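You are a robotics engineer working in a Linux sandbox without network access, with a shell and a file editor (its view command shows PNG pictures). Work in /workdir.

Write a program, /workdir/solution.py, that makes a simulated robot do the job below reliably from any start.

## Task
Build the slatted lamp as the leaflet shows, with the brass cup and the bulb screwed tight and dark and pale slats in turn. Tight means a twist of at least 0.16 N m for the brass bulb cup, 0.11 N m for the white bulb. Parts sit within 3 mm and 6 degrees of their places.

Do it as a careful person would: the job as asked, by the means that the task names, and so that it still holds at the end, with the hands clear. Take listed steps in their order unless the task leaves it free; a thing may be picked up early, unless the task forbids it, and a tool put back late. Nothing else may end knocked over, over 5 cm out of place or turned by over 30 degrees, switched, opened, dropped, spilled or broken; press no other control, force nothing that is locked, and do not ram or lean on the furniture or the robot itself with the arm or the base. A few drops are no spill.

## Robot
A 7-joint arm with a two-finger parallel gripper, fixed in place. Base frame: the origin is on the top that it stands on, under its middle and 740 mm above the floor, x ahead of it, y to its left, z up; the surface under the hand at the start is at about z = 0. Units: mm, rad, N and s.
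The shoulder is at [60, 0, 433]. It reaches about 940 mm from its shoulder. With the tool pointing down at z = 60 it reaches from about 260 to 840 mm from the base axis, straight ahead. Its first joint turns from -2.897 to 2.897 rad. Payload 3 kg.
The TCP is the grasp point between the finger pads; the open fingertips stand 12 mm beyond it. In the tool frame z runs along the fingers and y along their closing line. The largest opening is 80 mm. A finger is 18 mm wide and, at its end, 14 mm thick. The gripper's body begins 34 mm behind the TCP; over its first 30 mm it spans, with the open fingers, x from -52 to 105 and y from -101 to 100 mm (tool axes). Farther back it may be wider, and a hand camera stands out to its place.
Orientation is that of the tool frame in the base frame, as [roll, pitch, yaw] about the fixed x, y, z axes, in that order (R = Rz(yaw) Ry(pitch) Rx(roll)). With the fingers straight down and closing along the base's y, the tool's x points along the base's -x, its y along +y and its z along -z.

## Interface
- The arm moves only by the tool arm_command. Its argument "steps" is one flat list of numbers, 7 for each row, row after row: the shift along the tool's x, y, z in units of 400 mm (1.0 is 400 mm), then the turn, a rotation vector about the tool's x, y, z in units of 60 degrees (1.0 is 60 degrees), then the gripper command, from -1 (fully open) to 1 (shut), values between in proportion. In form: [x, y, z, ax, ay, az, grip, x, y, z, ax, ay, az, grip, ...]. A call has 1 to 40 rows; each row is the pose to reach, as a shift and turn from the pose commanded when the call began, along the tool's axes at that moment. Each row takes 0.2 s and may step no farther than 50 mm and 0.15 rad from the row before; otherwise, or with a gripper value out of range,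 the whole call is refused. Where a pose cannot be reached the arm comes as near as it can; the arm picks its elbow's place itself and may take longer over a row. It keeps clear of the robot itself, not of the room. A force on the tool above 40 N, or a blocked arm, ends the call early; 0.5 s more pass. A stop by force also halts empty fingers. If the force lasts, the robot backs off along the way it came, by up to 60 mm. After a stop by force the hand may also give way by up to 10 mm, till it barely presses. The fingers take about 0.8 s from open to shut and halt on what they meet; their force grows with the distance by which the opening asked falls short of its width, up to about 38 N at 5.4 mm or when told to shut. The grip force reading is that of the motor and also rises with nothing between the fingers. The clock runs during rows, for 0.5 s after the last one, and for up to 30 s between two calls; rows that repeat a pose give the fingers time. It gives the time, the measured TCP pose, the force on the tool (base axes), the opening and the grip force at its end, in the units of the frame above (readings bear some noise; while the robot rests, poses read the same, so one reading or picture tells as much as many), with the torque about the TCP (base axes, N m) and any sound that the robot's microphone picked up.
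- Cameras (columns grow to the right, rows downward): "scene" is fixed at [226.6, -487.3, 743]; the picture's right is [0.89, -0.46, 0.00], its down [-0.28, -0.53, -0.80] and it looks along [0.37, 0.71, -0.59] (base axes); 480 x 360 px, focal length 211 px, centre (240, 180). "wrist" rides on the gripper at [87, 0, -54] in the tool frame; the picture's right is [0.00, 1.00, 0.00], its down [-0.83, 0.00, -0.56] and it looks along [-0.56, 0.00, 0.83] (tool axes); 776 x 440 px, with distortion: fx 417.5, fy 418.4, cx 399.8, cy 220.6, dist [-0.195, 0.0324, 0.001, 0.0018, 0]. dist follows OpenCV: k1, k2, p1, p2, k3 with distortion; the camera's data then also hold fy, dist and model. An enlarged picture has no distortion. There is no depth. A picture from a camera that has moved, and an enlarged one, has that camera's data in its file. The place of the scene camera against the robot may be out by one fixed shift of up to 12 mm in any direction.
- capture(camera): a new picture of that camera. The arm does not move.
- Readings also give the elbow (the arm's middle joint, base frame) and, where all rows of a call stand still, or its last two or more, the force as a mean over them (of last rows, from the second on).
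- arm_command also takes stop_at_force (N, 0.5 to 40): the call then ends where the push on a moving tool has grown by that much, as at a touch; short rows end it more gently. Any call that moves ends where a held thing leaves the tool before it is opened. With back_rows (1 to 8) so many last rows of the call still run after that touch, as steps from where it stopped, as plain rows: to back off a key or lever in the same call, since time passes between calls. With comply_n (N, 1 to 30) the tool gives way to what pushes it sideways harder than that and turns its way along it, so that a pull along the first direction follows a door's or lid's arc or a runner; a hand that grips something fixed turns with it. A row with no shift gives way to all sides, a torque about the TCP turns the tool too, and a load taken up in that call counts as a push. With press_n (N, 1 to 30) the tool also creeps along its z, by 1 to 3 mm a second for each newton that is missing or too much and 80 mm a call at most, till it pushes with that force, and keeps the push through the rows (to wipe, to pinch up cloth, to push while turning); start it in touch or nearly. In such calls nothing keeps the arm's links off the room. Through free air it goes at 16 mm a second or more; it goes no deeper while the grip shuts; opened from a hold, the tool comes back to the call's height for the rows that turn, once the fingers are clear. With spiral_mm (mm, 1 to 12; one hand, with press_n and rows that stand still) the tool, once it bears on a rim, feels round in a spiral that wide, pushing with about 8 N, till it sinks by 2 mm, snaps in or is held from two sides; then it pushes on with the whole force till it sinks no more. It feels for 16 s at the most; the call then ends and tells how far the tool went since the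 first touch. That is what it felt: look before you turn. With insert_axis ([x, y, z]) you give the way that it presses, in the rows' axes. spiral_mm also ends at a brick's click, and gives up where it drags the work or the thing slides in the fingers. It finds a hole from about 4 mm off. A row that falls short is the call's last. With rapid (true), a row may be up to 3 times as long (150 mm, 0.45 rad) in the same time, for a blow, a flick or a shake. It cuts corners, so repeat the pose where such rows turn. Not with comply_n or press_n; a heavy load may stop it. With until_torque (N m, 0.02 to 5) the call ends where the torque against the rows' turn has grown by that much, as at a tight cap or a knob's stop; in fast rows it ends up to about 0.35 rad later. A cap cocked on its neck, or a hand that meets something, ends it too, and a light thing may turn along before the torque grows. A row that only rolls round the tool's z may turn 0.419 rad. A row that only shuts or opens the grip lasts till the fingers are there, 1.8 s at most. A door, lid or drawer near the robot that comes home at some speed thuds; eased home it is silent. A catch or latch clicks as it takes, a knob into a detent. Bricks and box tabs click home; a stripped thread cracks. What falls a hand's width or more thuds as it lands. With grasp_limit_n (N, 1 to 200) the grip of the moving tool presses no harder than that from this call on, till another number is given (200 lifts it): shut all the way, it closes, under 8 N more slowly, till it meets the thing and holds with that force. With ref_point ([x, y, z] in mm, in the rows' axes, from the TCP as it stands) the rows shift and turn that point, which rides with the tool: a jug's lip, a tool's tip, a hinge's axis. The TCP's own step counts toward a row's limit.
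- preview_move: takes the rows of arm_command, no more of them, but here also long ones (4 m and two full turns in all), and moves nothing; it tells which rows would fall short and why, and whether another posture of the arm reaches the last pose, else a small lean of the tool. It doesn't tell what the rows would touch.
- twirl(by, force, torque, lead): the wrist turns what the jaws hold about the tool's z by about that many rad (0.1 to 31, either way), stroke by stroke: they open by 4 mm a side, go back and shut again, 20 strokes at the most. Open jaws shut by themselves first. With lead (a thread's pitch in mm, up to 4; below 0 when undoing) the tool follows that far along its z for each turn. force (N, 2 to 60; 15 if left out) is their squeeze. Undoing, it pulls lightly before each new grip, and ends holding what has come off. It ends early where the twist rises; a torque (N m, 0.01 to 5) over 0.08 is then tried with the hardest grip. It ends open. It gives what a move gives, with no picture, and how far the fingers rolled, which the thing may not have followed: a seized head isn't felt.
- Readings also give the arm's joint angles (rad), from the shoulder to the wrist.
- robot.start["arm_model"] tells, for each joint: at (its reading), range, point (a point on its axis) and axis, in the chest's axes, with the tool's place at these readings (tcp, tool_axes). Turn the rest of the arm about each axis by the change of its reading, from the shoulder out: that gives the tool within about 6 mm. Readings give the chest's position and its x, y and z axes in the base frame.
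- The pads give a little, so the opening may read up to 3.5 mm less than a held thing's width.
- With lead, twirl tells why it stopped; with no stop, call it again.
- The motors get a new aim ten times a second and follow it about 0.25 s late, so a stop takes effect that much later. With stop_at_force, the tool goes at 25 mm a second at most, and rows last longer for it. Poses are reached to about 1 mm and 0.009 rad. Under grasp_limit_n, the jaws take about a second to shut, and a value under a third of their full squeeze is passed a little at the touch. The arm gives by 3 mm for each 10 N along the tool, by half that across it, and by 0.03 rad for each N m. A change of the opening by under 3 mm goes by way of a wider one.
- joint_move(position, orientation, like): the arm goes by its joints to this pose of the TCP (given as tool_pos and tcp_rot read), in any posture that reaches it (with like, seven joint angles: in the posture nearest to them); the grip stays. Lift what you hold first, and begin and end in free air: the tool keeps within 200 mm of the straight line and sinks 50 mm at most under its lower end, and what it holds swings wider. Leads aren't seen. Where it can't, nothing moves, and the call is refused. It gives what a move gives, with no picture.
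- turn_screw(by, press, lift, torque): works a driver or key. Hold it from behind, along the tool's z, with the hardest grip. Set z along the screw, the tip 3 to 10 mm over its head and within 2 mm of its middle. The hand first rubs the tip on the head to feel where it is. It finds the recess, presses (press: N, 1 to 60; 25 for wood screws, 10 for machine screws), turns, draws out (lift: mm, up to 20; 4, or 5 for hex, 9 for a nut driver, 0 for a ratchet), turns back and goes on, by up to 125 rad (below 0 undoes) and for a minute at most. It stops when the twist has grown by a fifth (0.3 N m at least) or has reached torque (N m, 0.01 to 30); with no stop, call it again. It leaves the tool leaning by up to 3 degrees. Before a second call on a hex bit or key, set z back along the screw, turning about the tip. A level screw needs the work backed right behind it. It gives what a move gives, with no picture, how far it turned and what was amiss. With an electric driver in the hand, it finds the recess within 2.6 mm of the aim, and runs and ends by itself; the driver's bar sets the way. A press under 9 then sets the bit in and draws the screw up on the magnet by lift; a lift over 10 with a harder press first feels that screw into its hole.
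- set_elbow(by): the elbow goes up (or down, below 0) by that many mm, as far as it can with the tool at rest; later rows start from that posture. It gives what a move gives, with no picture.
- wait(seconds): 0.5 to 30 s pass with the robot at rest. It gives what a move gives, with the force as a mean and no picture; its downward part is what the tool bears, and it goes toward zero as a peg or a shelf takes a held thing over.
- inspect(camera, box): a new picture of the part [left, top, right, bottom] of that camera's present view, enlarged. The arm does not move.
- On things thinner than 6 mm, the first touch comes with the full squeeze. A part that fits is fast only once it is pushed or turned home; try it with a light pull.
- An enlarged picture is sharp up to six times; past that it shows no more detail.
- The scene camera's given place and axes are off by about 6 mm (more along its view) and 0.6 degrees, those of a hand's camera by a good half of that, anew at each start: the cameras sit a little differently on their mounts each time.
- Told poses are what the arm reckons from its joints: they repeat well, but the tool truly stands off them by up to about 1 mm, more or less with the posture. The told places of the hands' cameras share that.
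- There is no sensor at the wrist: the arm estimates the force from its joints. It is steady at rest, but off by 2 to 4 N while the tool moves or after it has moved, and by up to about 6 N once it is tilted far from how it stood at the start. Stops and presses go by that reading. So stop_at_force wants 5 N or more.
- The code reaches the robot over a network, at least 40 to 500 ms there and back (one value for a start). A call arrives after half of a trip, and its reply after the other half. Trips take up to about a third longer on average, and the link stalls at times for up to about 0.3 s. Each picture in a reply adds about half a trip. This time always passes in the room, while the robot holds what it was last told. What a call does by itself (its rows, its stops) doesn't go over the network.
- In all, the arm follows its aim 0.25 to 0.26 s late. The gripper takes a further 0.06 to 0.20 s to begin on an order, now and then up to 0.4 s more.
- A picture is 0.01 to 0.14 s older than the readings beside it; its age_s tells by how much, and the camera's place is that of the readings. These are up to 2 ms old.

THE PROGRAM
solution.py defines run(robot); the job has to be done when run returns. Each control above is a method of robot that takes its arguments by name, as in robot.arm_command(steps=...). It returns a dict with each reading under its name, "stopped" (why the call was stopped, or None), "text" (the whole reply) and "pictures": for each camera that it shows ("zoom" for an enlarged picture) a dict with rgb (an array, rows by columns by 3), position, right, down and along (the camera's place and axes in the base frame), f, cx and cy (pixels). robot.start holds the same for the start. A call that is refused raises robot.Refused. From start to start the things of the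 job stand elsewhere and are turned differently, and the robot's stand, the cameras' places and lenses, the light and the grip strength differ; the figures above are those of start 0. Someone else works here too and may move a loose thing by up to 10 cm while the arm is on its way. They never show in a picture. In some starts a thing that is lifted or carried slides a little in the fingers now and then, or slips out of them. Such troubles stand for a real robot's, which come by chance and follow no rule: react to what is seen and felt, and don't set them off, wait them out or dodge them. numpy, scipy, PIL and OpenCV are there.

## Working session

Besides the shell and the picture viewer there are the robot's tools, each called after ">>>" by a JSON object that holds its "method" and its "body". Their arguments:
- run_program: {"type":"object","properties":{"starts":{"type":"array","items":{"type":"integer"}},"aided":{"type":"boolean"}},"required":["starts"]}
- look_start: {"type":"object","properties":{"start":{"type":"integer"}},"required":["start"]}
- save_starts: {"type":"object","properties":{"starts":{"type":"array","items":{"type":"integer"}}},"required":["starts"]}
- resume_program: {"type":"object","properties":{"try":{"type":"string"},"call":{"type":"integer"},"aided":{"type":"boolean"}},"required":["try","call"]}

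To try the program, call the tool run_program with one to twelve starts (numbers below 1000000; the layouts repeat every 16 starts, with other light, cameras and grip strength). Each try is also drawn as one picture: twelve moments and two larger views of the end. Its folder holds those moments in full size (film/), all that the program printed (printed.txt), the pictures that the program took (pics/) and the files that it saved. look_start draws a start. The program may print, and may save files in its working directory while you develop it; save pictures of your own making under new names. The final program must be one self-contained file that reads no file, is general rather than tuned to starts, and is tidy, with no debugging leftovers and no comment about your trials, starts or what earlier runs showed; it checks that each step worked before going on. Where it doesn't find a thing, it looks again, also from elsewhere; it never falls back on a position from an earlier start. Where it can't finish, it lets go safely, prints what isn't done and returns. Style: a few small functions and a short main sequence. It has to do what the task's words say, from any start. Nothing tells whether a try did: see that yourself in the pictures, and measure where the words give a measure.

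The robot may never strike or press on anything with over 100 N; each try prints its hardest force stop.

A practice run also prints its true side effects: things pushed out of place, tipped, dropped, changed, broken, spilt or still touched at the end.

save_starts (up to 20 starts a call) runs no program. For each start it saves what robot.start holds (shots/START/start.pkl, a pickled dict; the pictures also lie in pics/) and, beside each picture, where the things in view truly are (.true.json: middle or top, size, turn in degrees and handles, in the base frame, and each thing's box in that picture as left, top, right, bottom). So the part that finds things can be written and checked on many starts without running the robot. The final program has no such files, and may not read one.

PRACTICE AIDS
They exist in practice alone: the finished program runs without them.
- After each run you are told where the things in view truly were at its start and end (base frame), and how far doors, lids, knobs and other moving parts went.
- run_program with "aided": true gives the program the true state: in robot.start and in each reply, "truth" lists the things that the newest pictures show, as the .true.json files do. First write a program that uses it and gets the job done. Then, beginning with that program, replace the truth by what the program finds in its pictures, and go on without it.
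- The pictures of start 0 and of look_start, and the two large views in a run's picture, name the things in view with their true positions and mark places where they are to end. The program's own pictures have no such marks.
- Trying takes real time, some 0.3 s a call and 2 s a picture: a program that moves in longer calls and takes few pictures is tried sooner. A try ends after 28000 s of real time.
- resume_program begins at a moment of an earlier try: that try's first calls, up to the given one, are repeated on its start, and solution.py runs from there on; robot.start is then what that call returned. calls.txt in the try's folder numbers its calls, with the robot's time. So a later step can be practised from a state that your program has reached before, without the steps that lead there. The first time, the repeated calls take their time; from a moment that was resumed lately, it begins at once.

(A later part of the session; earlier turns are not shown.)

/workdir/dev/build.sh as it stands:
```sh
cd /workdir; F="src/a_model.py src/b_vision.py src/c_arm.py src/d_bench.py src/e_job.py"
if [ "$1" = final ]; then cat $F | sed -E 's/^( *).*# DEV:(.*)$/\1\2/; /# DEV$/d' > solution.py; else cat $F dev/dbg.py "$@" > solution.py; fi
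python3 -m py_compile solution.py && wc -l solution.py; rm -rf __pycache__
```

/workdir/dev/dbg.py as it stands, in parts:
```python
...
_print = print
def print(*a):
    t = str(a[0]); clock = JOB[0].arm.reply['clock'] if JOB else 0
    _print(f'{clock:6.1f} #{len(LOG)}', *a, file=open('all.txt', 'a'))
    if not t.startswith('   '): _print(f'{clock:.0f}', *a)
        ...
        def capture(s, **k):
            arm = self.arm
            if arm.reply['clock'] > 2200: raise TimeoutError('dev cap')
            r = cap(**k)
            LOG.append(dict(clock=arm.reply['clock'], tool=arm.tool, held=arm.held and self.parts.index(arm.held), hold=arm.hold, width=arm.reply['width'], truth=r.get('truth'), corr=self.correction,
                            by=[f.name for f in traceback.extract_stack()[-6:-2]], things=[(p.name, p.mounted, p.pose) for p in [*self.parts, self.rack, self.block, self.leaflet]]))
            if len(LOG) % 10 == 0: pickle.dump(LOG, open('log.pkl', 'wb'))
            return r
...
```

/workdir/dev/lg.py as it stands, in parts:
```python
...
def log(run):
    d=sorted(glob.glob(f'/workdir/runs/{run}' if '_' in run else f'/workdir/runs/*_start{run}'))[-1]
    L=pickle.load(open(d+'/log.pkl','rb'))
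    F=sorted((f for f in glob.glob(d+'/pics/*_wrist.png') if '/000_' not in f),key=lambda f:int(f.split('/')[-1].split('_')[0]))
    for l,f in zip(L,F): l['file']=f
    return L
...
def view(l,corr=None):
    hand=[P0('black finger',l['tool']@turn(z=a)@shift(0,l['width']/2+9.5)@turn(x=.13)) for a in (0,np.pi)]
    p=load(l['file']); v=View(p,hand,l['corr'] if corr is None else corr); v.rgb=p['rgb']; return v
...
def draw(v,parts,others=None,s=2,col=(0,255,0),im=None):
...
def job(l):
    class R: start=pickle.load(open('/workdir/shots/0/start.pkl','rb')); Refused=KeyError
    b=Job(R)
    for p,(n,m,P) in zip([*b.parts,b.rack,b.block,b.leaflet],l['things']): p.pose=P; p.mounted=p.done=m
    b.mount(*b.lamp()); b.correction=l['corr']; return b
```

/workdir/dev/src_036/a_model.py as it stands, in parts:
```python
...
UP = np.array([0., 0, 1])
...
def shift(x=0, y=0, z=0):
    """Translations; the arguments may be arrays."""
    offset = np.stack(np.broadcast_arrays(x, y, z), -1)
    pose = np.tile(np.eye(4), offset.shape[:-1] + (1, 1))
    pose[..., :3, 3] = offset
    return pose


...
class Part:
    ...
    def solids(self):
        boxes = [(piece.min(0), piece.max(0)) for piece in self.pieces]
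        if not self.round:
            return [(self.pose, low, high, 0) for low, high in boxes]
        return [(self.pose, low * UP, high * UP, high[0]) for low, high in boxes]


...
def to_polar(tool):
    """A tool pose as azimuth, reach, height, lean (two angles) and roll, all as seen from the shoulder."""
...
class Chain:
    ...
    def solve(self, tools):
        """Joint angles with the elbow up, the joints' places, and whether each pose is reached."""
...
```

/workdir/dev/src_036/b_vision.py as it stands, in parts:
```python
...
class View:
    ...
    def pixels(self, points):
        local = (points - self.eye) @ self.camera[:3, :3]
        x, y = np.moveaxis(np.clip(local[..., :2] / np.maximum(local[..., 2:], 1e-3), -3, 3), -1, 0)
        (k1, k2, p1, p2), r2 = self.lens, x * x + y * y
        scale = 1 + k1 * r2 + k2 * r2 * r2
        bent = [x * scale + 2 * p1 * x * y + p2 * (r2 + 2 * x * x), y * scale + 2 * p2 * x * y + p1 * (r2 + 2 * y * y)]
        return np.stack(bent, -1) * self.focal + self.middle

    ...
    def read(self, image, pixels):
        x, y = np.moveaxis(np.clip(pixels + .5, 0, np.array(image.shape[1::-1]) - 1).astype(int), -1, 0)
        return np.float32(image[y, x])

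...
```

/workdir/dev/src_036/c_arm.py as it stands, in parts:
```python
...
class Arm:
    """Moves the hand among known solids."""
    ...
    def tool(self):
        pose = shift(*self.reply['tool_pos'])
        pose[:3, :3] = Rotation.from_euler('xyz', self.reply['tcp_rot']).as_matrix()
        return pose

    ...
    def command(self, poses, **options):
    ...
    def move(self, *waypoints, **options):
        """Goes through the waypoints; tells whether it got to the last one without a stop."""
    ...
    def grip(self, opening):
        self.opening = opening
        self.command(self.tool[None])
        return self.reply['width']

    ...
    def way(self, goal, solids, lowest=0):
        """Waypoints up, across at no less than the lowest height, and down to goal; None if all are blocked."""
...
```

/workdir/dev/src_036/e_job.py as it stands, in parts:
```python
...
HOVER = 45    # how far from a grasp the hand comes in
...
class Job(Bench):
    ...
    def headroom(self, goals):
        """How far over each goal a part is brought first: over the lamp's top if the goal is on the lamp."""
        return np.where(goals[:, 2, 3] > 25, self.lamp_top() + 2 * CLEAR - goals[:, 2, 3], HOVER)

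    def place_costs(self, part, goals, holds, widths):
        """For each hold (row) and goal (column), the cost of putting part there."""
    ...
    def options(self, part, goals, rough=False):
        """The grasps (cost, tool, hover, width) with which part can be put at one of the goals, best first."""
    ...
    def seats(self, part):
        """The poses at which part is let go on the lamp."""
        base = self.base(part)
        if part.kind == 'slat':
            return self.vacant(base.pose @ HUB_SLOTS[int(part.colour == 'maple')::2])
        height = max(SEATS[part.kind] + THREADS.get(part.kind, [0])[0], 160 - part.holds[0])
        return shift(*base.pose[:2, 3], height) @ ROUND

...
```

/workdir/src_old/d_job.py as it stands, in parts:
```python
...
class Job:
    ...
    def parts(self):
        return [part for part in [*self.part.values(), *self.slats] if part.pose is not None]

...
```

```bash
cd /workdir; for r in 208 243 230 234; do echo == $r; grep -B4 -A9 'too early' runs/036_start$r/all.txt | cut -c1-170; done; grep -B3 -A8 'ball is out of reach' runs/036_start208/all.txt | cut -c1-170; ls runs/036_start208/ runs/036_start208/film
```

```text
== 208
  88.3 #13    calib [ 0.9  3.5 -5.2] [-1.5 -5.8 53.4] (57, np.float64(0.6379349912934591))
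 109.0 #14    look walnut cone 0.94 [ 1.8  1.4 -0.2]
 109.0 #15    look walnut cone 0.92 [ 0.2  0.1 -0.1]
 112.8 #15    stop None None True [762.0, 420.5, 20.6] tilt 15 [-0.5, 1.4, -0.2] 
 114.1 #15 the walnut cone or something else met the fingers too early
 134.0 #19    locate walnut cone 0.397 (array([762.9, 420.9,   0. ]), 0)
 134.0 #19    locate walnut cone 0.405 (array([762.7, 420.8,  -0.4]), 1)
 134.0 #19    locate walnut cone 0.431 (array([762.6, 420.8,  -0.4]), 2)
 153.7 #20    look walnut cone 0.92 [-0.   0.3 -0.3]
 159.2 #20    pick walnut cone True reach 819 tilt 24 w 54.5 27.9 q [ 0.6  1.5 -0.   0.9  0.   0.4 -0. ]
 166.3 #21    lamp 0.89 [0.5 0.4]
 166.3 #21    base 0.88 [-0.  0.  0.]
 166.3 #21    hand walnut cone [0.84, 0.52, 0.13, 0.04, -0.12, 0.4] [ 0.5  0.2 -0.1] [ 0. -0. -0.]
 167.6 #22    lamp 0.9 [0.4 0.1]
== 243
  38.1 #9    locate white leaflet 0.242 (array([765.7, 215.3,   4. ]), 30)
  86.5 #13    calib [ 0.2 -1.5  3.6] [-19.3 -22.7  -1.2] (72, np.float64(0.7929238388075113))
 104.8 #14    look walnut cone 0.97 [ 0.5 -0.1  0.1]
 107.9 #14    stop stopped in row 2: the arm was blocked; the commanded pose is now the m None False [469.6, 113.1, 32.0] tilt 0 [-0.9, 0.5, 0.3] 
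 108.7 #14 the walnut cone or something else met the fingers too early
 134.0 #18    locate walnut cone 0.441 (array([468.9, 113.2,   0. ]), 0)
 134.0 #18    locate walnut cone 0.445 (array([469.1, 113.2,  -0.6]), 0)
 134.0 #18    locate walnut cone 0.45 (array([469.1, 113.2,  -0.5]), 0)
 134.0 #18 the oak foot is not where it was
 156.6 #22    locate oak foot 0.22 (array([421.7, 227.3,   0. ]), 0)
 171.9 #23    look walnut cone 0.97 [0.3 0.1 0.2]
 177.1 #23    pick walnut cone True reach 424 tilt 0 w 52.4 44.3 q [ 0.3  0.8  0.   2.4  0.3 -0.1 -1.7]
 181.1 #24    lamp 0.94 [0.2 0. ]
 181.1 #24    base 0.94 [-0. -0.  0.]
== 230
 614.4 #56    lamp 0.87 [0.3 0. ]
 614.4 #56    seat walnut slat 0.91 [-0.2  0.3  0.5]
 623.5 #57    look walnut slat 0.98 [-0.6 -0.9 -0. ]
 626.3 #57    stop stopped in row 1: the arm was blocked (arm near the robot's body); the None False [305.6, 16.9, 155.1] tilt 16 [1.3, -1.7, 0.1] 
 627.2 #57 the walnut slat or something else met the fingers too early
 644.8 #61    locate walnut slat 0.247 (array([307.3,  17.7,   4.9]), 0)
 644.8 #61    locate walnut slat 0.246 (array([307.4,  17.7,   4.9]), 0)
 661.0 #62    look walnut slat 0.97 [-0.6 -0.7 -0.1]
 665.9 #62    pick walnut slat True reach 248 tilt 16 w 7.4 42.8 q [-0.5  0.3  0.4  2.9 -1.1  0.4  0.2]
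 674.2 #63    lamp 0.91 [-0.5  0.2]
 674.2 #63    base 0.91 [-0. -0.  0.]
 674.2 #63    hand walnut slat [1.0, 0.7, 0.24, 0.22, 0.21, 0.65] [0.4 0.8 0. ] [ 0.  0. -0.]
 676.6 #64    lamp 0.9 [ 0.3 -0.3]
 676.6 #64    base 0.94 [-0.  0.  0.]
== 234
 269.2 #31    pick red disc False reach 416 tilt 14 w 0.0 22.3 q [ 1.2  0.  -0.4  2.6  0.5  0.6 -2.2]
 269.2 #31    pick red disc False reach 416 tilt 14 w 0.0 22.3 q [ 1.2  0.  -0.4  2.6  0.5  0.6 -2.2]
 307.0 #32    look red disc 0.95 [ 0.7  1.  -0.2]
 311.4 #32    stop stopped in row 2: the arm was blocked (forearm on something outside);  None False [119.5, 436.0, 31.0] tilt 0 [-0.1, -1.5, -0.7] 
 312.6 #32 the red disc or something else met the fingers too early
 337.4 #36    locate red disc 0.003 (array([138.2, 440.9,   0. ]), 0)
 337.4 #36    locate red disc 0.366 (array([124.4, 441.3,  23.6]), 90)
 337.4 #36    locate red disc 0.367 (array([124.4, 441.3,  23.6]), 90)
 337.4 #36    pick red disc False reach 357 tilt 14 w 69.8 0.0 q [ 2.1 -0.4 -0.2  2.8 -0.5  0.7  1.8]
 337.4 #36    pick red disc False reach 357 tilt 14 w 69.8 0.0 q [ 2.1 -0.4 -0.2  2.8 -0.5  0.7  1.8]
 377.7 #37    look red disc 0.96 [-0.7 -1.  -0. ]
 384.0 #37 rough red disc True reach 437 tilt 16 w 49.7 29.0 q [ 1.9  0.8 -0.4  2.2  0.7  0.6 -0.3]
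 393.6 #37    stop stopped in row 2: touch; the commanded pose now lies on the row's line None False [-133.3, 614.8, 25.3] tilt 16 [-1.0, -0.9, 1.0] 
 418.8 #41    locate red disc 0.006 (array([-133.2,  631.4,    0. ]), 0)
 285.1 #23 rough maple ball False reach 388 tilt 24 w 59.6 0.1 q [-0.5  0.2  1.1  2.7 -2.   0.2  2. ]
 285.1 #23 rough maple ball False reach 388 tilt 24 w 59.6 0.1 q [-0.5  0.2  1.1  2.7 -2.   0.2  2. ]
 285.1 #23    pick maple slat False reach 388 tilt 24 w 59.6 0.1 q [-0.5  0.2  1.1  2.7 -2.   0.2  2. ]
 285.1 #23 the maple ball is out of reach
 307.1 #27    locate maple ball 0.425 (array([623.5,  89.1,   0. ]), 0)
 307.1 #27    locate maple ball 0.282 (array([633.6,  92. ,  36.4]), 149)
 307.1 #27    locate maple ball 0.483 (array([623.5,  89.2,  39.3]), 179)
 320.0 #28    look maple ball 0.95 [-0.   0.5  0.1]
 325.6 #28    pick maple ball True reach 571 tilt 0 w 47.4 27.8 q [ 0.3  0.9 -0.1  2.   0.3  0.3  0.6]
 331.3 #29    lamp 0.89 [-0.5 -0.5]
 331.3 #29    base 0.89 [-0.1 -0.   0. ]
 331.3 #29    hand maple ball [0.92, 0.62, 0.09, 0.07, -0.15, 0.57] [-0.   0.2 -0.2] [-0.  -0.2 -0. ]
runs/036_start208/:
all.txt
calls.txt
film
film.png
log.pkl
pics
printed.txt
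solution.py

runs/036_start208/film:
00_0s.png
01_24s.png
02_73s.png
03_106s.png
04_142s.png
05_185s.png
06_279s.png
07_354s.png
08_441s.png
09_552s.png
10_826s.png
11_1011s.png
```

```bash
cd /workdir; sed -n '/seat walnut cone/,/out of reach/p' runs/036_start208/all.txt | cut -c1-170; awk '$2>165 && $2<290' runs/036_start208/calls.txt | awk '{print $4}' | uniq -c | xargs; echo; sed -n '/#6[0-9] .*pick walnut slat True/,$p' runs/036_start234/all.txt | grep -B6 -A12 'no way' | cut -c1-170 | head -60
```

```text
 176.3 #23    seat walnut cone 0.88 [ 0.1 -0.3  0.2]
 206.7 #23    pick maple ball False reach 388 tilt 24 w 58.7 0.0 q [-0.5  0.2  1.1  2.7 -2.   0.2  2. ]
 249.9 #23    pick maple ball False reach 388 tilt 24 w 58.7 0.0 q [-0.5  0.2  1.1  2.7 -2.   0.2  2. ]
 249.9 #23    pick maple ball False reach 388 tilt 24 w 58.7 0.0 q [-0.5  0.2  1.1  2.7 -2.   0.2  2. ]
 285.1 #23 rough maple ball False reach 388 tilt 24 w 59.6 0.1 q [-0.5  0.2  1.1  2.7 -2.   0.2  2. ]
 285.1 #23 rough maple ball False reach 388 tilt 24 w 59.6 0.1 q [-0.5  0.2  1.1  2.7 -2.   0.2  2. ]
 285.1 #23    pick maple slat False reach 388 tilt 24 w 59.6 0.1 q [-0.5  0.2  1.1  2.7 -2.   0.2  2. ]
 285.1 #23 the maple ball is out of reach
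1 arm_command 1 capture 1 arm_command 1 capture 6 arm_command 1 capture 38 arm_command 1 preview_move

 909.9 #75    stop stopped in row 1: touch; the commanded pose now lies on the row's line None False [15.7, 407.9, 256.5] tilt 8 [-1.8, -3.5, 1.5] 
 909.9 #75    lower (0, 0) 0.9 [-1.8, -3.5, 1.5]
 912.5 #76    lamp 0.88 [-0.3 -0. ]
 912.5 #76    seat walnut slat 0.97 [-0.1 -0.3  0.5]
 926.0 #77    look walnut slat 0.99 [ 0.9 -0.1 -0.1]
 931.6 #77    pick walnut slat True reach 167 tilt 40 w 29.2 29.0 q [ 0.9  0.3 -0.4  2.9  0.6  0.7 -3.3]
 932.9 #77 there is no way to bring the walnut slat to its place
 940.6 #78    hand walnut slat [0.8, 0.57, 0.17, -0.06, 0.13, 0.48] [ 1.   0.4 -0.6] [ 0.   0.1 -0. ]
 944.7 #78    stop stopped in row 1: touch; the commanded pose now lies on the row's line None False [275.6, 140.1, 113.4] tilt 40 [1.2, -3.4, 0.0] 
 944.7 #78    lower (0, 0) -1.0 [1.2, -3.4, 0.0]
 955.9 #79    look walnut slat 0.98 [-0.3 -0.7 -0. ]
 961.5 #79    pick walnut slat True reach 256 tilt 8 w 7.6 29.1 q [ 2.1  0.7 -1.   2.9  1.6  0.5 -2. ]
 962.9 #79 there is no way to bring the walnut slat to its place
 972.1 #80    hand walnut slat [1.0, 0.69, 0.39, 0.35, 0.57, 0.65] [-0.   0.1  0.2] [-0.  0. -0.]
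 976.0 #80    stop stopped in row 1: touch; the commanded pose now lies on the row's line None False [275.4, 199.8, 112.6] tilt 8 [-2.4, -2.8, 2.9] 
 976.0 #80    lower (0, 0) 0.3 [-2.4, -2.8, 2.9]
 984.1 #81    look walnut slat 0.99 [-1.6 -0.5 -0.1]
 989.7 #81    pick walnut slat True reach 293 tilt 1 w 7.6 28.6 q [ 2.   0.6 -0.8  2.8  1.7  0.4 -2. ]
 998.2 #82    lamp 0.92 [ 0.5 -0.1]
 998.2 #82    base 0.92 [ 0. -0.  0.]
 998.2 #82    hand walnut slat [1.0, 0.67, 0.3, 0.18, 0.39, 0.65] [0.1 0.  0.3] [ 0. -0.  0.]
1001.0 #83    lamp 0.94 [-0.3  0. ]
1001.0 #83    base 0.95 [0. 0. 0.]
1001.0 #83    hand walnut slat [0.8, 0.49, 0.61, 0.14, 0.27, 0.45] [-0.2  0.7  0.2] [-0.  0.  0.]
1006.4 #83    stop stopped in row 1: touch; the commanded pose now lies on the row's line None False [75.3, 330.5, 255.2] tilt 0 [-1.3, -1.9, 2.8] 
```

View /workdir/runs/036_start243/film.png

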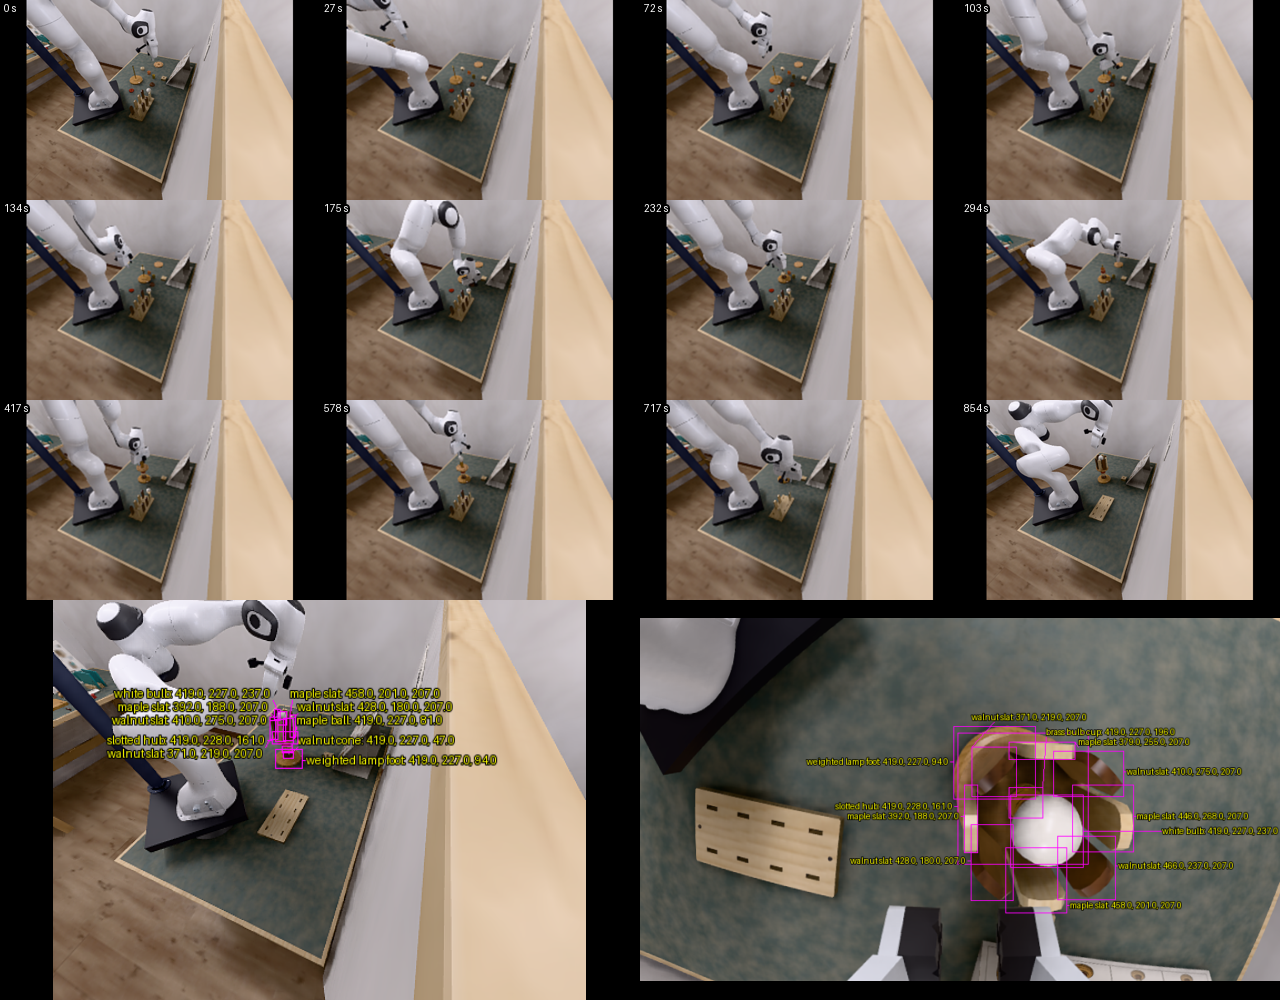

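```bash
cd /workdir; cat dev/t.py | head -30; cat > /tmp/v.py <<'E'
exec(open('/workdir/dev/lg.py').read())
def setarm(b,tool,width):
    b.arm.reply=dict(b.arm.reply,tool_pos=tool[:3,3].tolist(),tcp_rot=Rotation.from_matrix(tool[:3,:3]).as_euler('xyz').tolist(),width=width)
def explain(b,goal,lowest):
    arm=b.arm; oc=arm.costs
    def costs(tools,opening,solids,spared=(),load=None):
        c=oc(tools,opening,solids,spared,load); a,j,r=arm.chain.solve(tools); c0=oc(tools,opening,solids,spared,None)
        print(''.join('.' if np.isfinite(x) else 'R' if not y else 'L' if np.isfinite(z) else 'G' for x,y,z in zip(c,r,c0))); return c
    arm.costs=costs; w=arm.way(goal,b.solids(),lowest); del arm.costs; return w
L=log('036_start208'); l=L[22]; b=job(L[23]); setarm(b,l['tool'],l['width']); print(to_polar(l['tool']))
p=b.parts[2]; p.pose=job(l).parts[2].pose
o=b.options(p,b.seats(p))[0]; explain(b,o[2],o[2][2,3]+40)
L=log('036_start234')
for n in (76,78):
    l=L[n]; b=job(l); print(l['by'],to_polar(l['tool']))
    p=b.parts[L[n+1]['held']]; t=shift(z=-HOVER)@l['tool']; b.arm.held=p; b.arm.hold=inv(t)@p.pose; setarm(b,l['tool'],8); p.pose=l['tool']@b.arm.hold
    goals=b.seats(p); c=b.place_costs(p,goals,b.arm.hold[None],np.array([30 if n==76 else 8]))[0]; print(c)
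    for i in np.flatnonzero(np.isfinite(c)):
        h=shift(z=b.headroom(goals)[i])@goals[i]@inv(b.arm.hold); print(to_polar(h)); explain(b,h,h[2,3])
E
OMP_NUM_THREADS=1 python3 /tmp/v.py
```

```text
import sys; A=sys.argv; sys.argv=sys.argv[:1]
exec(open('/workdir/dev/mc.py').read())
np.set_printoptions(precision=2)
def why(b,tools,opening,solids,spared=(),load=None):
    arm=b.arm; angles,joints,reached=arm.chain.solve(tools)
    forearm = joints[:, 4, None] + np.linspace(0, .6, 4)[:, None] * (joints[:, 3] - joints[:, 4])[:, None]
    body, tips = apply(tools, HAND[:, :3]), fingers(opening)
    G=[distance(forearm, solids) - 72, body[..., 2] - HAND[:, 3], distance(body, [*solids, *spared]) - HAND[:, 3], distance(apply(tools, tips[:, :3])+3*UP, solids) - tips[:, 3]]
    return reached,np.array([g.min(1) for g in G]).T,angles
if __name__=='mc' and len(A)>1:
  for s in map(int,A[1:]):
    i,f,b,p,att=case('drop',s)
    print('case',s,p.name,p.pose[:3,3],p.pose[:3,2],'foot',b.foot.pose[:2,3],'rack',b.rack.pose[:2,3],b.rack.pose[:2,0], 'tool',b.arm.tool[:3,3])
    for k in range(2):
        t,h,w,c=grasps(p); rc=b.reach_costs(t,h,w+10,[p]); print(' grasps',len(t),np.isfinite(rc).sum(),'best leans',sorted({round(np.degrees(np.arcsin(-x[:3,2]@p.pose[:3,2]))) for x in t[np.isfinite(rc)]}))
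        for pl in b.resting_places(p):
            o=b.options(p,pl,12); print(' places',len(pl),'options',len(o))
            for c,tool,hover,w in o[:2]: print('   way',b.arm.way(hover,b.solids(),hover[2,3]+40) is not None)
        pl=b.lying_places(p); o=b.options(p,pl,0,True); print(' lying',len(pl),len(o),[b.arm.way(x[2],b.solids(),x[2][2,3]+40) is not None for x in o[:3]])
        try: b.step(); b.step()
        except Mishap as e: print(e); break
        print(' now',p.pose[:3,3],p.pose[:3,2])
[  0.78 387.93 207.2   -0.1   -0.41  -0.26]
R.............................R.................................R..................................R....................................R......................................R......................................R............................................R..........................................R....................................................R..................................................
['pick', 'pick', 'grasp', 'look_at'] [  0.5  165.37 159.5    0.33   0.62   2.64]
[ inf 7.17]
[  1.53 330.22 414.5    0.45  -0.54   0.69]
............................................................................................................................................................................................................................................................................................................................................................................................................................................................................................................
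['pick', 'pick', 'grasp', 'look_at'] [  0.58 257.82 157.6   -0.11   0.08   0.99]
[3.09 1.71]
[  1.53 331.48 412.6   -0.11  -0.08   2.26]
...............................................................................................................................................................................................................................................................................................................................................................................................................................................................................................................................................................................
[  1.53 330.75 412.6    0.11   0.08  -0.88]
........................................................................................................................................................................................................................................................................................................................................................................................................................................
```

```bash
cd /workdir; awk '$2>266 && $2<276' runs/036_start241/calls.txt; awk '$2>374 && $2<379' runs/036_start201/calls.txt; cat > /tmp/x1.py <<'E'
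def run(robot):
    arm = Arm(robot); arm.opening = 0
    _print(arm.reply['tool_pos'], arm.reply['width'])
    arm.grip(arm.reply['width'] + 9); _print(arm.reply.get('heard'))
    arm.move(shift(z=45) @ arm.tool); _print(arm.reply.get('heard'))
    r = robot.capture(camera='wrist')
    _print([(t['name'], t['centre'], t['tilt']) for t in r['truth'] if 'hub' in t['name'] or 'foot' in t['name']])
E
bash dev/build.sh /tmp/x1.py; cat > /tmp/v.py <<'E'
exec(open('/workdir/dev/lg.py').read())
L=log('036_start241'); ims=[]
for n in (28,31,32):
    l=L[n]; v=view(l); b=job(l); c=v.pixels((b.foot.pose[:3,3]+UP*175)[None])[0].astype(int); print(c)
    im=v.rgb[...,::-1]; 
    if n==28: im=cv2.resize(im[max(c[1]-55,0):c[1]+55,c[0]-97:c[0]+97],(776,440),interpolation=cv2.INTER_CUBIC)
    ims.append(im)
cv2.imwrite('dev/a.png',np.vstack(ims))
E
python3 /tmp/v.py
```

```text
134 266.3 s capture
135 268.0 s arm_command
136 268.3 s capture
137 269.9 s arm_command
138 271.0 s arm_command
139 273.5 s arm_command
140 274.6 s arm_command
141 274.9 s capture
185 374.7 s arm_command
186 377.2 s arm_command
187 378.2 s arm_command
188 378.6 s capture
1532 solution.py
[390 273]
[393 236]
[393 272]
```

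View /workdir/dev/a.png

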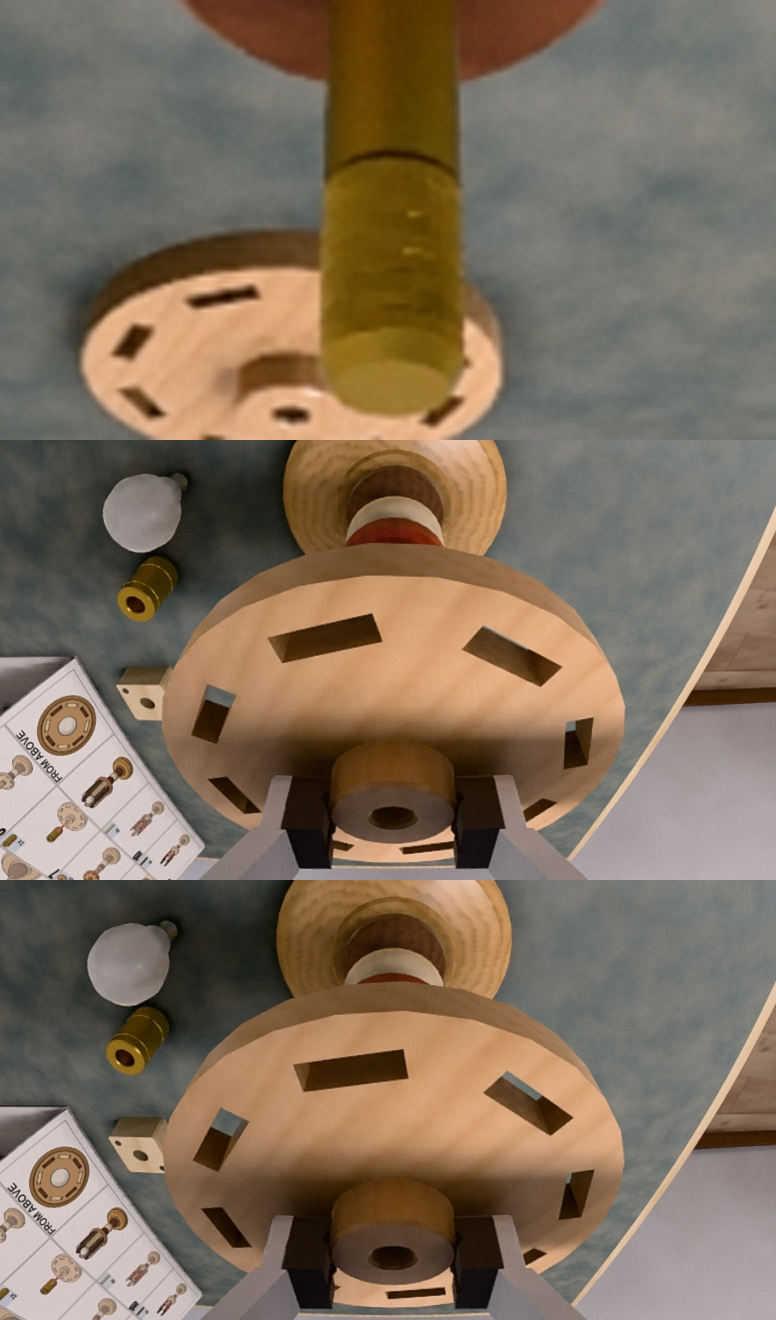

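>>> {"method": "resume_program", "body": {"try": "runs/036_start241", "call": 139, "aided": true}}

```text
start 241: the program ran to its end; ended at 277 s after 3 calls; force stops 0; side effects: none; picture: runs/037_start241/film.png
truly, at the start (base frame, mm): weighted lamp foot middle [47.0, 460.0, 94.0], turned -130.0 degrees; walnut cone middle [351.0, 304.0, 14.0], turned 2.0 degrees; maple ball middle [350.0, 525.0, 20.0], turned 139.0 degrees; red disc middle [86.0, 612.0, 8.0], turned 41.0 degrees; cherry spool middle [199.0, 798.0, 16.0], turned -10.0 degrees; slotted hub middle [80.0, 790.0, 12.0], turned 64.0 degrees; walnut slat middle [205.0, 310.0, 62.0], turned -90.0 degrees; maple slat middle [205.0, 190.0, 62.0], turned -90.0 degrees; walnut slat middle [275.0, 250.0, 62.0], turned -90.0 degrees; maple slat middle [205.0, 250.0, 62.0], turned -90.0 degrees; walnut slat middle [205.0, 130.0, 62.0], turned -90.0 degrees; maple slat middle [275.0, 310.0, 62.0], turned -90.0 degrees; walnut slat middle [275.0, 190.0, 62.0], turned -90.0 degrees; maple slat middle [275.0, 130.0, 62.0], turned -90.0 degrees; brass bulb cup middle [231.0, 514.0, 24.0], turned -48.0 degrees; white bulb middle [193.0, 444.0, 40.0], turned -16.0 degrees
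truly, at the end (base frame, mm): weighted lamp foot middle [47.0, 460.0, 94.0], turned -130.0 degrees; walnut cone middle [47.0, 460.0, 47.0], turned 38.0 degrees; maple ball middle [47.0, 460.0, 81.0], turned 162.0 degrees; slotted hub middle [47.0, 460.0, 161.0], turned 54.0 degrees; walnut slat middle [205.0, 310.0, 62.0], turned -90.0 degrees; maple slat middle [205.0, 190.0, 62.0], turned -90.0 degrees; walnut slat middle [275.0, 250.0, 62.0], turned -90.0 degrees; maple slat middle [205.0, 250.0, 62.0], turned -90.0 degrees; walnut slat middle [205.0, 130.0, 62.0], turned -90.0 degrees; maple slat middle [275.0, 310.0, 62.0], turned -90.0 degrees; walnut slat middle [275.0, 190.0, 62.0], turned -90.0 degrees; maple slat middle [275.0, 130.0, 62.0], turned -90.0 degrees; brass bulb cup middle [231.0, 514.0, 24.0], turned -48.0 degrees; white bulb middle [193.0, 444.0, 40.0], turned -16.0 degrees
[46.4, 459.9, 198.9] 30.1
None
None
[('weighted lamp foot', [47.0, 460.0, 94.0], 0), ('slotted hub', [47.0, 460.0, 161.0], 0)]
```

>>> {"method": "resume_program", "body": {"try": "runs/036_start201", "call": 186, "aided": true}}

```text
start 201: the program ran to its end; ended at 381 s after 3 calls; force stops 0; side effects: none; picture: runs/038_start201/film.png
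truly, at the start (base frame, mm): weighted lamp foot middle [492.0, 471.0, 94.0], turned 176.0 degrees; walnut cone middle [388.0, 65.0, 14.0], turned -121.0 degrees; maple ball middle [119.0, 287.0, 20.0], turned -67.0 degrees; red disc middle [497.0, 124.0, 8.0], turned 175.0 degrees; cherry spool middle [158.0, 66.0, 16.0], turned 3.0 degrees; slotted hub middle [-7.0, 283.0, 12.0], turned 108.0 degrees; walnut slat middle [540.0, 305.0, 62.0], turned 0.0 degrees; maple slat middle [660.0, 305.0, 62.0], turned 0.0 degrees; walnut slat middle [600.0, 375.0, 62.0], turned 0.0 degrees; maple slat middle [600.0, 305.0, 62.0], turned 0.0 degrees; walnut slat middle [720.0, 305.0, 62.0], turned 0.0 degrees; maple slat middle [540.0, 375.0, 62.0], turned 0.0 degrees; walnut slat middle [660.0, 375.0, 62.0], turned 0.0 degrees; maple slat middle [720.0, 375.0, 62.0], turned 0.0 degrees; brass bulb cup middle [346.0, 191.0, 24.0], turned 23.0 degrees; white bulb middle [376.0, 318.0, 40.0], turned 29.0 degrees
truly, at the end (base frame, mm): weighted lamp foot middle [492.0, 471.0, 94.0], turned 176.0 degrees; walnut cone middle [492.0, 471.0, 48.0], turned -86.0 degrees; maple ball middle [492.0, 471.0, 81.0], turned -137.0 degrees; slotted hub middle [492.0, 472.0, 184.0], turned 0.0 degrees; walnut slat middle [540.0, 305.0, 62.0], turned 0.0 degrees; maple slat middle [660.0, 305.0, 62.0], turned 0.0 degrees; walnut slat middle [600.0, 375.0, 62.0], turned 0.0 degrees; walnut slat middle [720.0, 305.0, 62.0], turned 0.0 degrees; maple slat middle [540.0, 375.0, 62.0], turned 0.0 degrees; maple slat middle [720.0, 375.0, 62.0], turned 0.0 degrees; brass bulb cup middle [346.0, 191.0, 24.0], turned 23.0 degrees; white bulb middle [376.0, 318.0, 40.0], turned 29.0 degrees
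[491.1, 471.7, 197.5] 31.2
None
None
[('weighted lamp foot', [492.0, 471.0, 94.0], 0), ('slotted hub', [492.0, 472.0, 184.0], 0)]
```

```bash
cd /workdir; awk '$2>368 && $2<372' runs/036_start201/calls.txt; awk '$2>295 && $2<299' runs/036_start238/calls.txt;  awk '$2>257 && $2<261' runs/036_start240/calls.txt; cat > /tmp/x1.py <<'E'
def run(robot):
    arm = Arm(robot); arm.opening = 0
    _print(arm.reply['tool_pos'], arm.reply['width'], arm.reply['clock'])
    for _ in range(2):
        arm.command(np.array([arm.tool] * 3), press_n=8, spiral_mm=3, insert_axis=(-arm.tool[2, :3]).tolist())
        _print(arm.reply['clock'], arm.reply['tool_pos'], arm.reply['wrist_force'], arm.reply['stopped'], [l for l in arm.reply['text'].split('\n') if not l.startswith(('tool', 'tcp', 'wrist', 'ft_', 'width', 'grip', 'joint', 'elbow', 'chest', 'clock', 'truth'))][:3])
        if arm.tool[2, 3] < 180: break
    arm.grip(arm.reply['width'] + 9)
    arm.move(shift(z=45) @ arm.tool)
    r = robot.capture(camera='wrist')
    _print([(t['name'], t['centre'], t['tilt']) for t in r['truth'] if 'hub' in t['name'] or 'foot' in t['name']])
E
bash dev/build.sh /tmp/x1.py
```

```text
180 368.8 s arm_command
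181 370.7 s arm_command
182 371.8 s arm_command
186 295.9 s arm_command
187 297.4 s arm_command
188 298.2 s arm_command
189 298.3 s capture
141 258.0 s arm_command
142 259.7 s arm_command
143 260.7 s arm_command
144 260.9 s capture
1536 solution.py
```

>>> {"method": "resume_program", "body": {"try": "runs/036_start201", "call": 186, "aided": true}}

```text
start 201: the program ran to its end; ended at 385 s after 4 calls; force stops 0; side effects: none; picture: runs/039_start201/film.png
truly, at the start (base frame, mm): weighted lamp foot middle [492.0, 471.0, 94.0], turned 176.0 degrees; walnut cone middle [388.0, 65.0, 14.0], turned -121.0 degrees; maple ball middle [119.0, 287.0, 20.0], turned -67.0 degrees; red disc middle [497.0, 124.0, 8.0], turned 175.0 degrees; cherry spool middle [158.0, 66.0, 16.0], turned 3.0 degrees; slotted hub middle [-7.0, 283.0, 12.0], turned 108.0 degrees; walnut slat middle [540.0, 305.0, 62.0], turned 0.0 degrees; maple slat middle [660.0, 305.0, 62.0], turned 0.0 degrees; walnut slat middle [600.0, 375.0, 62.0], turned 0.0 degrees; maple slat middle [600.0, 305.0, 62.0], turned 0.0 degrees; walnut slat middle [720.0, 305.0, 62.0], turned 0.0 degrees; maple slat middle [540.0, 375.0, 62.0], turned 0.0 degrees; walnut slat middle [660.0, 375.0, 62.0], turned 0.0 degrees; maple slat middle [720.0, 375.0, 62.0], turned 0.0 degrees; brass bulb cup middle [346.0, 191.0, 24.0], turned 23.0 degrees; white bulb middle [376.0, 318.0, 40.0], turned 29.0 degrees
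truly, at the end (base frame, mm): weighted lamp foot middle [492.0, 471.0, 94.0], turned 176.0 degrees; walnut cone middle [492.0, 471.0, 47.0], turned -86.0 degrees; slotted hub middle [492.0, 471.0, 161.0], turned 0.0 degrees; walnut slat middle [540.0, 305.0, 62.0], turned 0.0 degrees; maple slat middle [660.0, 305.0, 62.0], turned 0.0 degrees; walnut slat middle [600.0, 375.0, 62.0], turned 0.0 degrees; walnut slat middle [720.0, 305.0, 62.0], turned 0.0 degrees; maple slat middle [540.0, 375.0, 62.0], turned 0.0 degrees; walnut slat middle [660.0, 375.0, 62.0], turned 0.0 degrees; maple slat middle [720.0, 375.0, 62.0], turned 0.0 degrees; brass bulb cup middle [346.0, 191.0, 24.0], turned 23.0 degrees; white bulb middle [376.0, 318.0, 40.0], turned 29.0 degrees
[491.1, 471.7, 197.5] 31.2 377.2
382.0 [491.9, 471.2, 175.0] [-1.4, -0.4, -0.1] stopped in row 3: it sank and bears again, or is held from two sides; the commanded pose is now the measured one ['mean force: [-2.61, -1.35, 3.24]', 'the tool went since the first touch: [0.6, -0.4, -22.5]', 'stopped in row 3: it sank and bears again, or is held from two sides; the commanded pose is now the measured one']
[('weighted lamp foot', [492.0, 471.0, 94.0], 0), ('slotted hub', [492.0, 471.0, 161.0], 0)]
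```

>>> {"method": "resume_program", "body": {"try": "runs/036_start238", "call": 187, "aided": true}}

```text
start 238: the program ran to its end; ended at 313 s after 4 calls; force stops 0; side effects: none; picture: runs/040_start238/film.png
truly, at the start (base frame, mm): weighted lamp foot middle [437.0, -128.0, 94.0], turned 89.0 degrees; walnut cone middle [379.0, -318.0, 14.0], turned 162.0 degrees; maple ball middle [696.0, -308.0, 20.0], turned 172.0 degrees; red disc middle [502.0, -373.0, 8.0], turned -13.0 degrees; cherry spool middle [626.0, -145.0, 16.0], turned 179.0 degrees; slotted hub middle [812.0, -155.0, 12.0], turned 106.0 degrees; walnut slat middle [310.0, -255.0, 62.0], turned 180.0 degrees; maple slat middle [190.0, -255.0, 62.0], turned 180.0 degrees; walnut slat middle [250.0, -325.0, 62.0], turned 180.0 degrees; maple slat middle [250.0, -255.0, 62.0], turned 180.0 degrees; walnut slat middle [130.0, -255.0, 62.0], turned 180.0 degrees; maple slat middle [310.0, -325.0, 62.0], turned 180.0 degrees; walnut slat middle [190.0, -325.0, 62.0], turned 180.0 degrees; maple slat middle [130.0, -325.0, 62.0], turned 180.0 degrees; brass bulb cup middle [246.0, -170.0, 24.0], turned -88.0 degrees; white bulb middle [346.0, -399.0, 40.0], turned 103.0 degrees
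truly, at the end (base frame, mm): weighted lamp foot middle [437.0, -128.0, 94.0], turned 89.0 degrees; walnut cone middle [437.0, -128.0, 47.0], turned 139.0 degrees; maple ball middle [437.0, -128.0, 81.0], turned 170.0 degrees; slotted hub middle [437.0, -128.0, 161.0], turned 107.0 degrees; walnut slat middle [310.0, -255.0, 62.0], turned 180.0 degrees; maple slat middle [190.0, -255.0, 62.0], turned 180.0 degrees; walnut slat middle [250.0, -325.0, 62.0], turned 180.0 degrees; maple slat middle [250.0, -255.0, 62.0], turned 180.0 degrees; walnut slat middle [130.0, -255.0, 62.0], turned 180.0 degrees; maple slat middle [310.0, -325.0, 62.0], turned 180.0 degrees; walnut slat middle [190.0, -325.0, 62.0], turned 180.0 degrees; maple slat middle [130.0, -325.0, 62.0], turned 180.0 degrees; brass bulb cup middle [246.0, -170.0, 24.0], turned -88.0 degrees; white bulb middle [346.0, -399.0, 40.0], turned 103.0 degrees
[436.9, -128.8, 214.2] 30.2 297.4
310.2 [436.6, -128.9, 176.1] [-4.4, 4.2, 0.6] stopped in row 3: it sank and bears again, or is held from two sides; the commanded pose is now the measured one ['mean force: [-2.82, 0.66, 5.57]', 'the tool went since the first touch: [-0.1, -0.3, 0.0]', 'stopped in row 3: it sank and bears again, or is held from two sides; the commanded pose is now the measured one']
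[('weighted lamp foot', [437.0, -128.0, 94.0], 0), ('slotted hub', [437.0, -128.0, 161.0], 0)]
```

>>> {"method": "resume_program", "body": {"try": "runs/036_start240", "call": 142, "aided": true}}

```text
start 240: the program ran to its end; ended at 273 s after 5 calls; force stops 2, the hardest at 44 N; side effects: none; picture: runs/041_start240/film.png
truly, at the start (base frame, mm): weighted lamp foot middle [337.0, 274.0, 94.0], turned 102.0 degrees; walnut cone middle [764.0, 421.0, 14.0], turned -52.0 degrees; maple ball middle [625.0, 89.0, 20.0], turned -80.0 degrees; red disc middle [543.0, 473.0, 8.0], turned -15.0 degrees; cherry spool middle [565.0, 263.0, 16.0], turned -47.0 degrees; slotted hub middle [664.0, 560.0, 12.0], turned 67.0 degrees; walnut slat middle [435.0, 145.0, 62.0], turned -135.0 degrees; maple slat middle [350.0, 60.0, 62.0], turned -135.0 degrees; walnut slat middle [442.0, 53.0, 62.0], turned -135.0 degrees; maple slat middle [392.0, 103.0, 62.0], turned -135.0 degrees; walnut slat middle [308.0, 18.0, 62.0], turned -135.0 degrees; maple slat middle [484.0, 96.0, 62.0], turned -135.0 degrees; walnut slat middle [400.0, 11.0, 62.0], turned -135.0 degrees; maple slat middle [357.0, -32.0, 62.0], turned -135.0 degrees; brass bulb cup middle [501.0, 47.0, 24.0], turned 69.0 degrees; white bulb middle [569.0, 380.0, 40.0], turned -139.0 degrees
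truly, at the end (base frame, mm): weighted lamp foot middle [337.0, 274.0, 94.0], turned 102.0 degrees; walnut cone middle [336.0, 273.0, 47.0], turned 166.0 degrees; maple ball middle [336.0, 274.0, 81.0], turned -45.0 degrees; red disc middle [337.0, 274.0, 109.0], turned -20.0 degrees; slotted hub middle [337.0, 274.0, 161.0], turned 59.0 degrees; walnut slat middle [435.0, 145.0, 62.0], turned -135.0 degrees; maple slat middle [350.0, 60.0, 62.0], turned -135.0 degrees; walnut slat middle [442.0, 53.0, 62.0], turned -135.0 degrees; maple slat middle [392.0, 103.0, 62.0], turned -135.0 degrees; walnut slat middle [308.0, 18.0, 62.0], turned -135.0 degrees; maple slat middle [484.0, 96.0, 62.0], turned -135.0 degrees; walnut slat middle [400.0, 11.0, 62.0], turned -135.0 degrees; maple slat middle [357.0, -32.0, 62.0], turned -135.0 degrees; brass bulb cup middle [501.0, 47.0, 24.0], turned 69.0 degrees; white bulb middle [569.0, 380.0, 40.0], turned -139.0 degrees
[337.7, 274.6, 214.6] 31.0 259.7
261.7 [338.3, 274.0, 214.3] [0.7, -1.4, 3.1] stopped in row 3: the force on the tool passed its limit at 40 N (the readings are from after the stop); the commanded pose is now the measured one ['mean force: [0.03, -0.68, 9.3]', 'the tool went since the first touch: [0.5, -0.7, -0.2]', 'stops so far: 2, the hardest at 44 N']
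270.0 [335.9, 273.0, 176.3] [0.6, 1.3, 1.9] stopped in row 3: it sank and bears again, or is held from two sides; the commanded pose is now the measured one ['mean force: [0.8, -0.44, 4.19]', 'the tool went since the first touch: [-2.4, -1.1, -38.1]', 'stops so far: 2, the hardest at 44 N']
[('weighted lamp foot', [337.0, 274.0, 94.0], 0), ('slotted hub', [337.0, 274.0, 161.0], 0)]
```

```bash
cd /workdir; for r in 231 208 236 241; do echo == $r; grep -B1 -A7 'slid [mw]' runs/036_start$r/all.txt | grep -v -E 'lamp|base' | cut -c1-150; done; cat runs/036*/all.txt | grep -E 'hand .* slat' | sed 's/.*slat \[//; s/\].*//' | tr -d , | awk '{m=0; for(i=2;i<=6;i++) if($i>m)m=$i; print $1, $1-m}' | sort -k2 -n | head -20 | xargs -n 20
```

```text
== 231
 603.8 #62 slid maple slat [0.65, -0.01, 0.69, 0.69, 0.05, 0.61] [  0.6  -0.2 -12.6] [ 0.1 -0.2  0. ]
 607.5 #62    lower (0, 0) -1.1 [-0.5, 0.9, 2.0]
 609.6 #63    seat maple slat 0.97 [0.1 0.2 0.3]
 617.0 #64    look maple slat 0.97 [-0.8 -0.2 -0. ]
 621.4 #64    pick maple slat True reach 451 tilt 0 w 7.4 42.1 q [-0.6  0.5 -0.2  2.5  0.5  0.2 -1.4]
--
 658.5 #71 slid maple slat [0.52, 0.22, 0.27, 0.55, 0.55, 0.17] [  0.1   0.2 -13.4] [-0.2 -0.1  0. ]
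 661.5 #71    lower (0, 0) -2.5 [-0.7, -1.8, 0.6]
 663.9 #72    seat maple slat 0.92 [ 0.1 -0.1  0.4]
 670.6 #73    look maple slat 0.93 [-0.4 -0.4 -0. ]
 674.9 #73    pick maple slat True reach 332 tilt 0 w 7.4 41.9 q [-0.9  0.4 -0.   2.8  0.9  0.  -1.8]
== 208
 853.9 #78 slid walnut slat [0.52, 0.67, 0.67, 0.19, 0.03, 0.19] [ 0.4  0.7 -4.7] [0.2 0.1 0. ]
 857.5 #78    stop stopped in row 1: touch; the commanded pose now lies on the row's line None False [312.9, 316.2, 258.8] tilt 0 [-0.3, -0.2, 1.2] 
 857.5 #78    lower (0, 0) -0.2 [-0.3, -0.2, 1.2]
 859.9 #79    seat walnut slat 0.96 [-0.4 -0.3 -0.6]
 867.7 #80    look walnut slat 0.92 [ 0.1  0.2 -0. ]
 872.6 #80    pick walnut slat True reach 248 tilt 16 w 7.6 27.8 q [-0.   0.2  0.   2.9 -0.9  0.3  0.1]
== 236
 945.0 #102 slid maple slat [0.63, 0.69, 0.62, 0.59, 0.04, 0.28] [ 0.8  0.3 -6.3] [ 0.3 -0.3  0. ]
 948.3 #102    lower (0, 0) -2.1 [0.3, 0.6, 0.5]
 950.2 #103    seat maple slat 0.99 [ 0.  -0.3  0.4]
== 241
 836.2 #77 slid maple slat [0.62, 0.69, 0.56, 0.25, 0.54, 0.27] [ 2.2 -0.2 -5.3] [ 0.5 -0.4  0. ]
 838.9 #78    hand maple slat [0.87, 0.69, 0.4, 0.69, 0.69, 0.64] [-0.4  0.7  0.3] [-0.1  0.1 -0. ]
 845.3 #78    lower (0, 0) -1.7 [1.0, -1.0, 2.3]
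 847.8 #79    seat maple slat 0.98 [ 0.1  0.3 -0.1]
 857.3 #80    look maple slat 0.94 [ 0.5 -1.1 -0. ]
0.73 0.04 0.71 0.07 0.69 0.1 0.81 0.11 0.68 0.12 0.76 0.14 0.72 0.17 0.87 0.18 0.8 0.19 0.8 0.23
0.91 0.24 0.92 0.24 0.93 0.24 0.9 0.26 0.72 0.28 0.85 0.28 0.95 0.28 0.97 0.28 0.97 0.28 0.97 0.28
```

```bash
cd /workdir; cat > /tmp/v.py <<'E'
exec(open('/workdir/dev/lg.py').read())
L=log('036_start231'); ims=[]
for n in (60,61,69,70):
    l=L[n]; v=view(l); b=job(l); p=b.parts[l['held']]; c=v.pixels(p.pose[None,:3,3])[0].astype(int)
    print([(t['name'],t['centre']) for t in l['truth'] if t['name']==p.name and t['centre'][2]>215], p.centre)
    cut=lambda a:a[max(c[1]-50,0)*3:][:450,(c[0]-55)*3:(c[0]+55)*3]
    ims.append(np.vstack([cut(cv2.resize(v.rgb[...,::-1],None,fx=3,fy=3,interpolation=cv2.INTER_CUBIC)),cut(draw(v,[p],[],s=3))]))
cv2.imwrite('dev/a.png',np.hstack(ims))
E
python3 /tmp/v.py
```

```text
[('maple slat', [521.0, -315.0, 362.0])] [ 521.07 -314.4   362.77]
[('maple slat', [519.0, -318.0, 231.0])] [ 519.82 -317.32  231.7 ]
[('maple slat', [456.0, -298.0, 362.0])] [ 456.51 -298.03  362.07]
[('maple slat', [455.0, -298.0, 232.0])] [ 455.04 -296.89  232.56]
```

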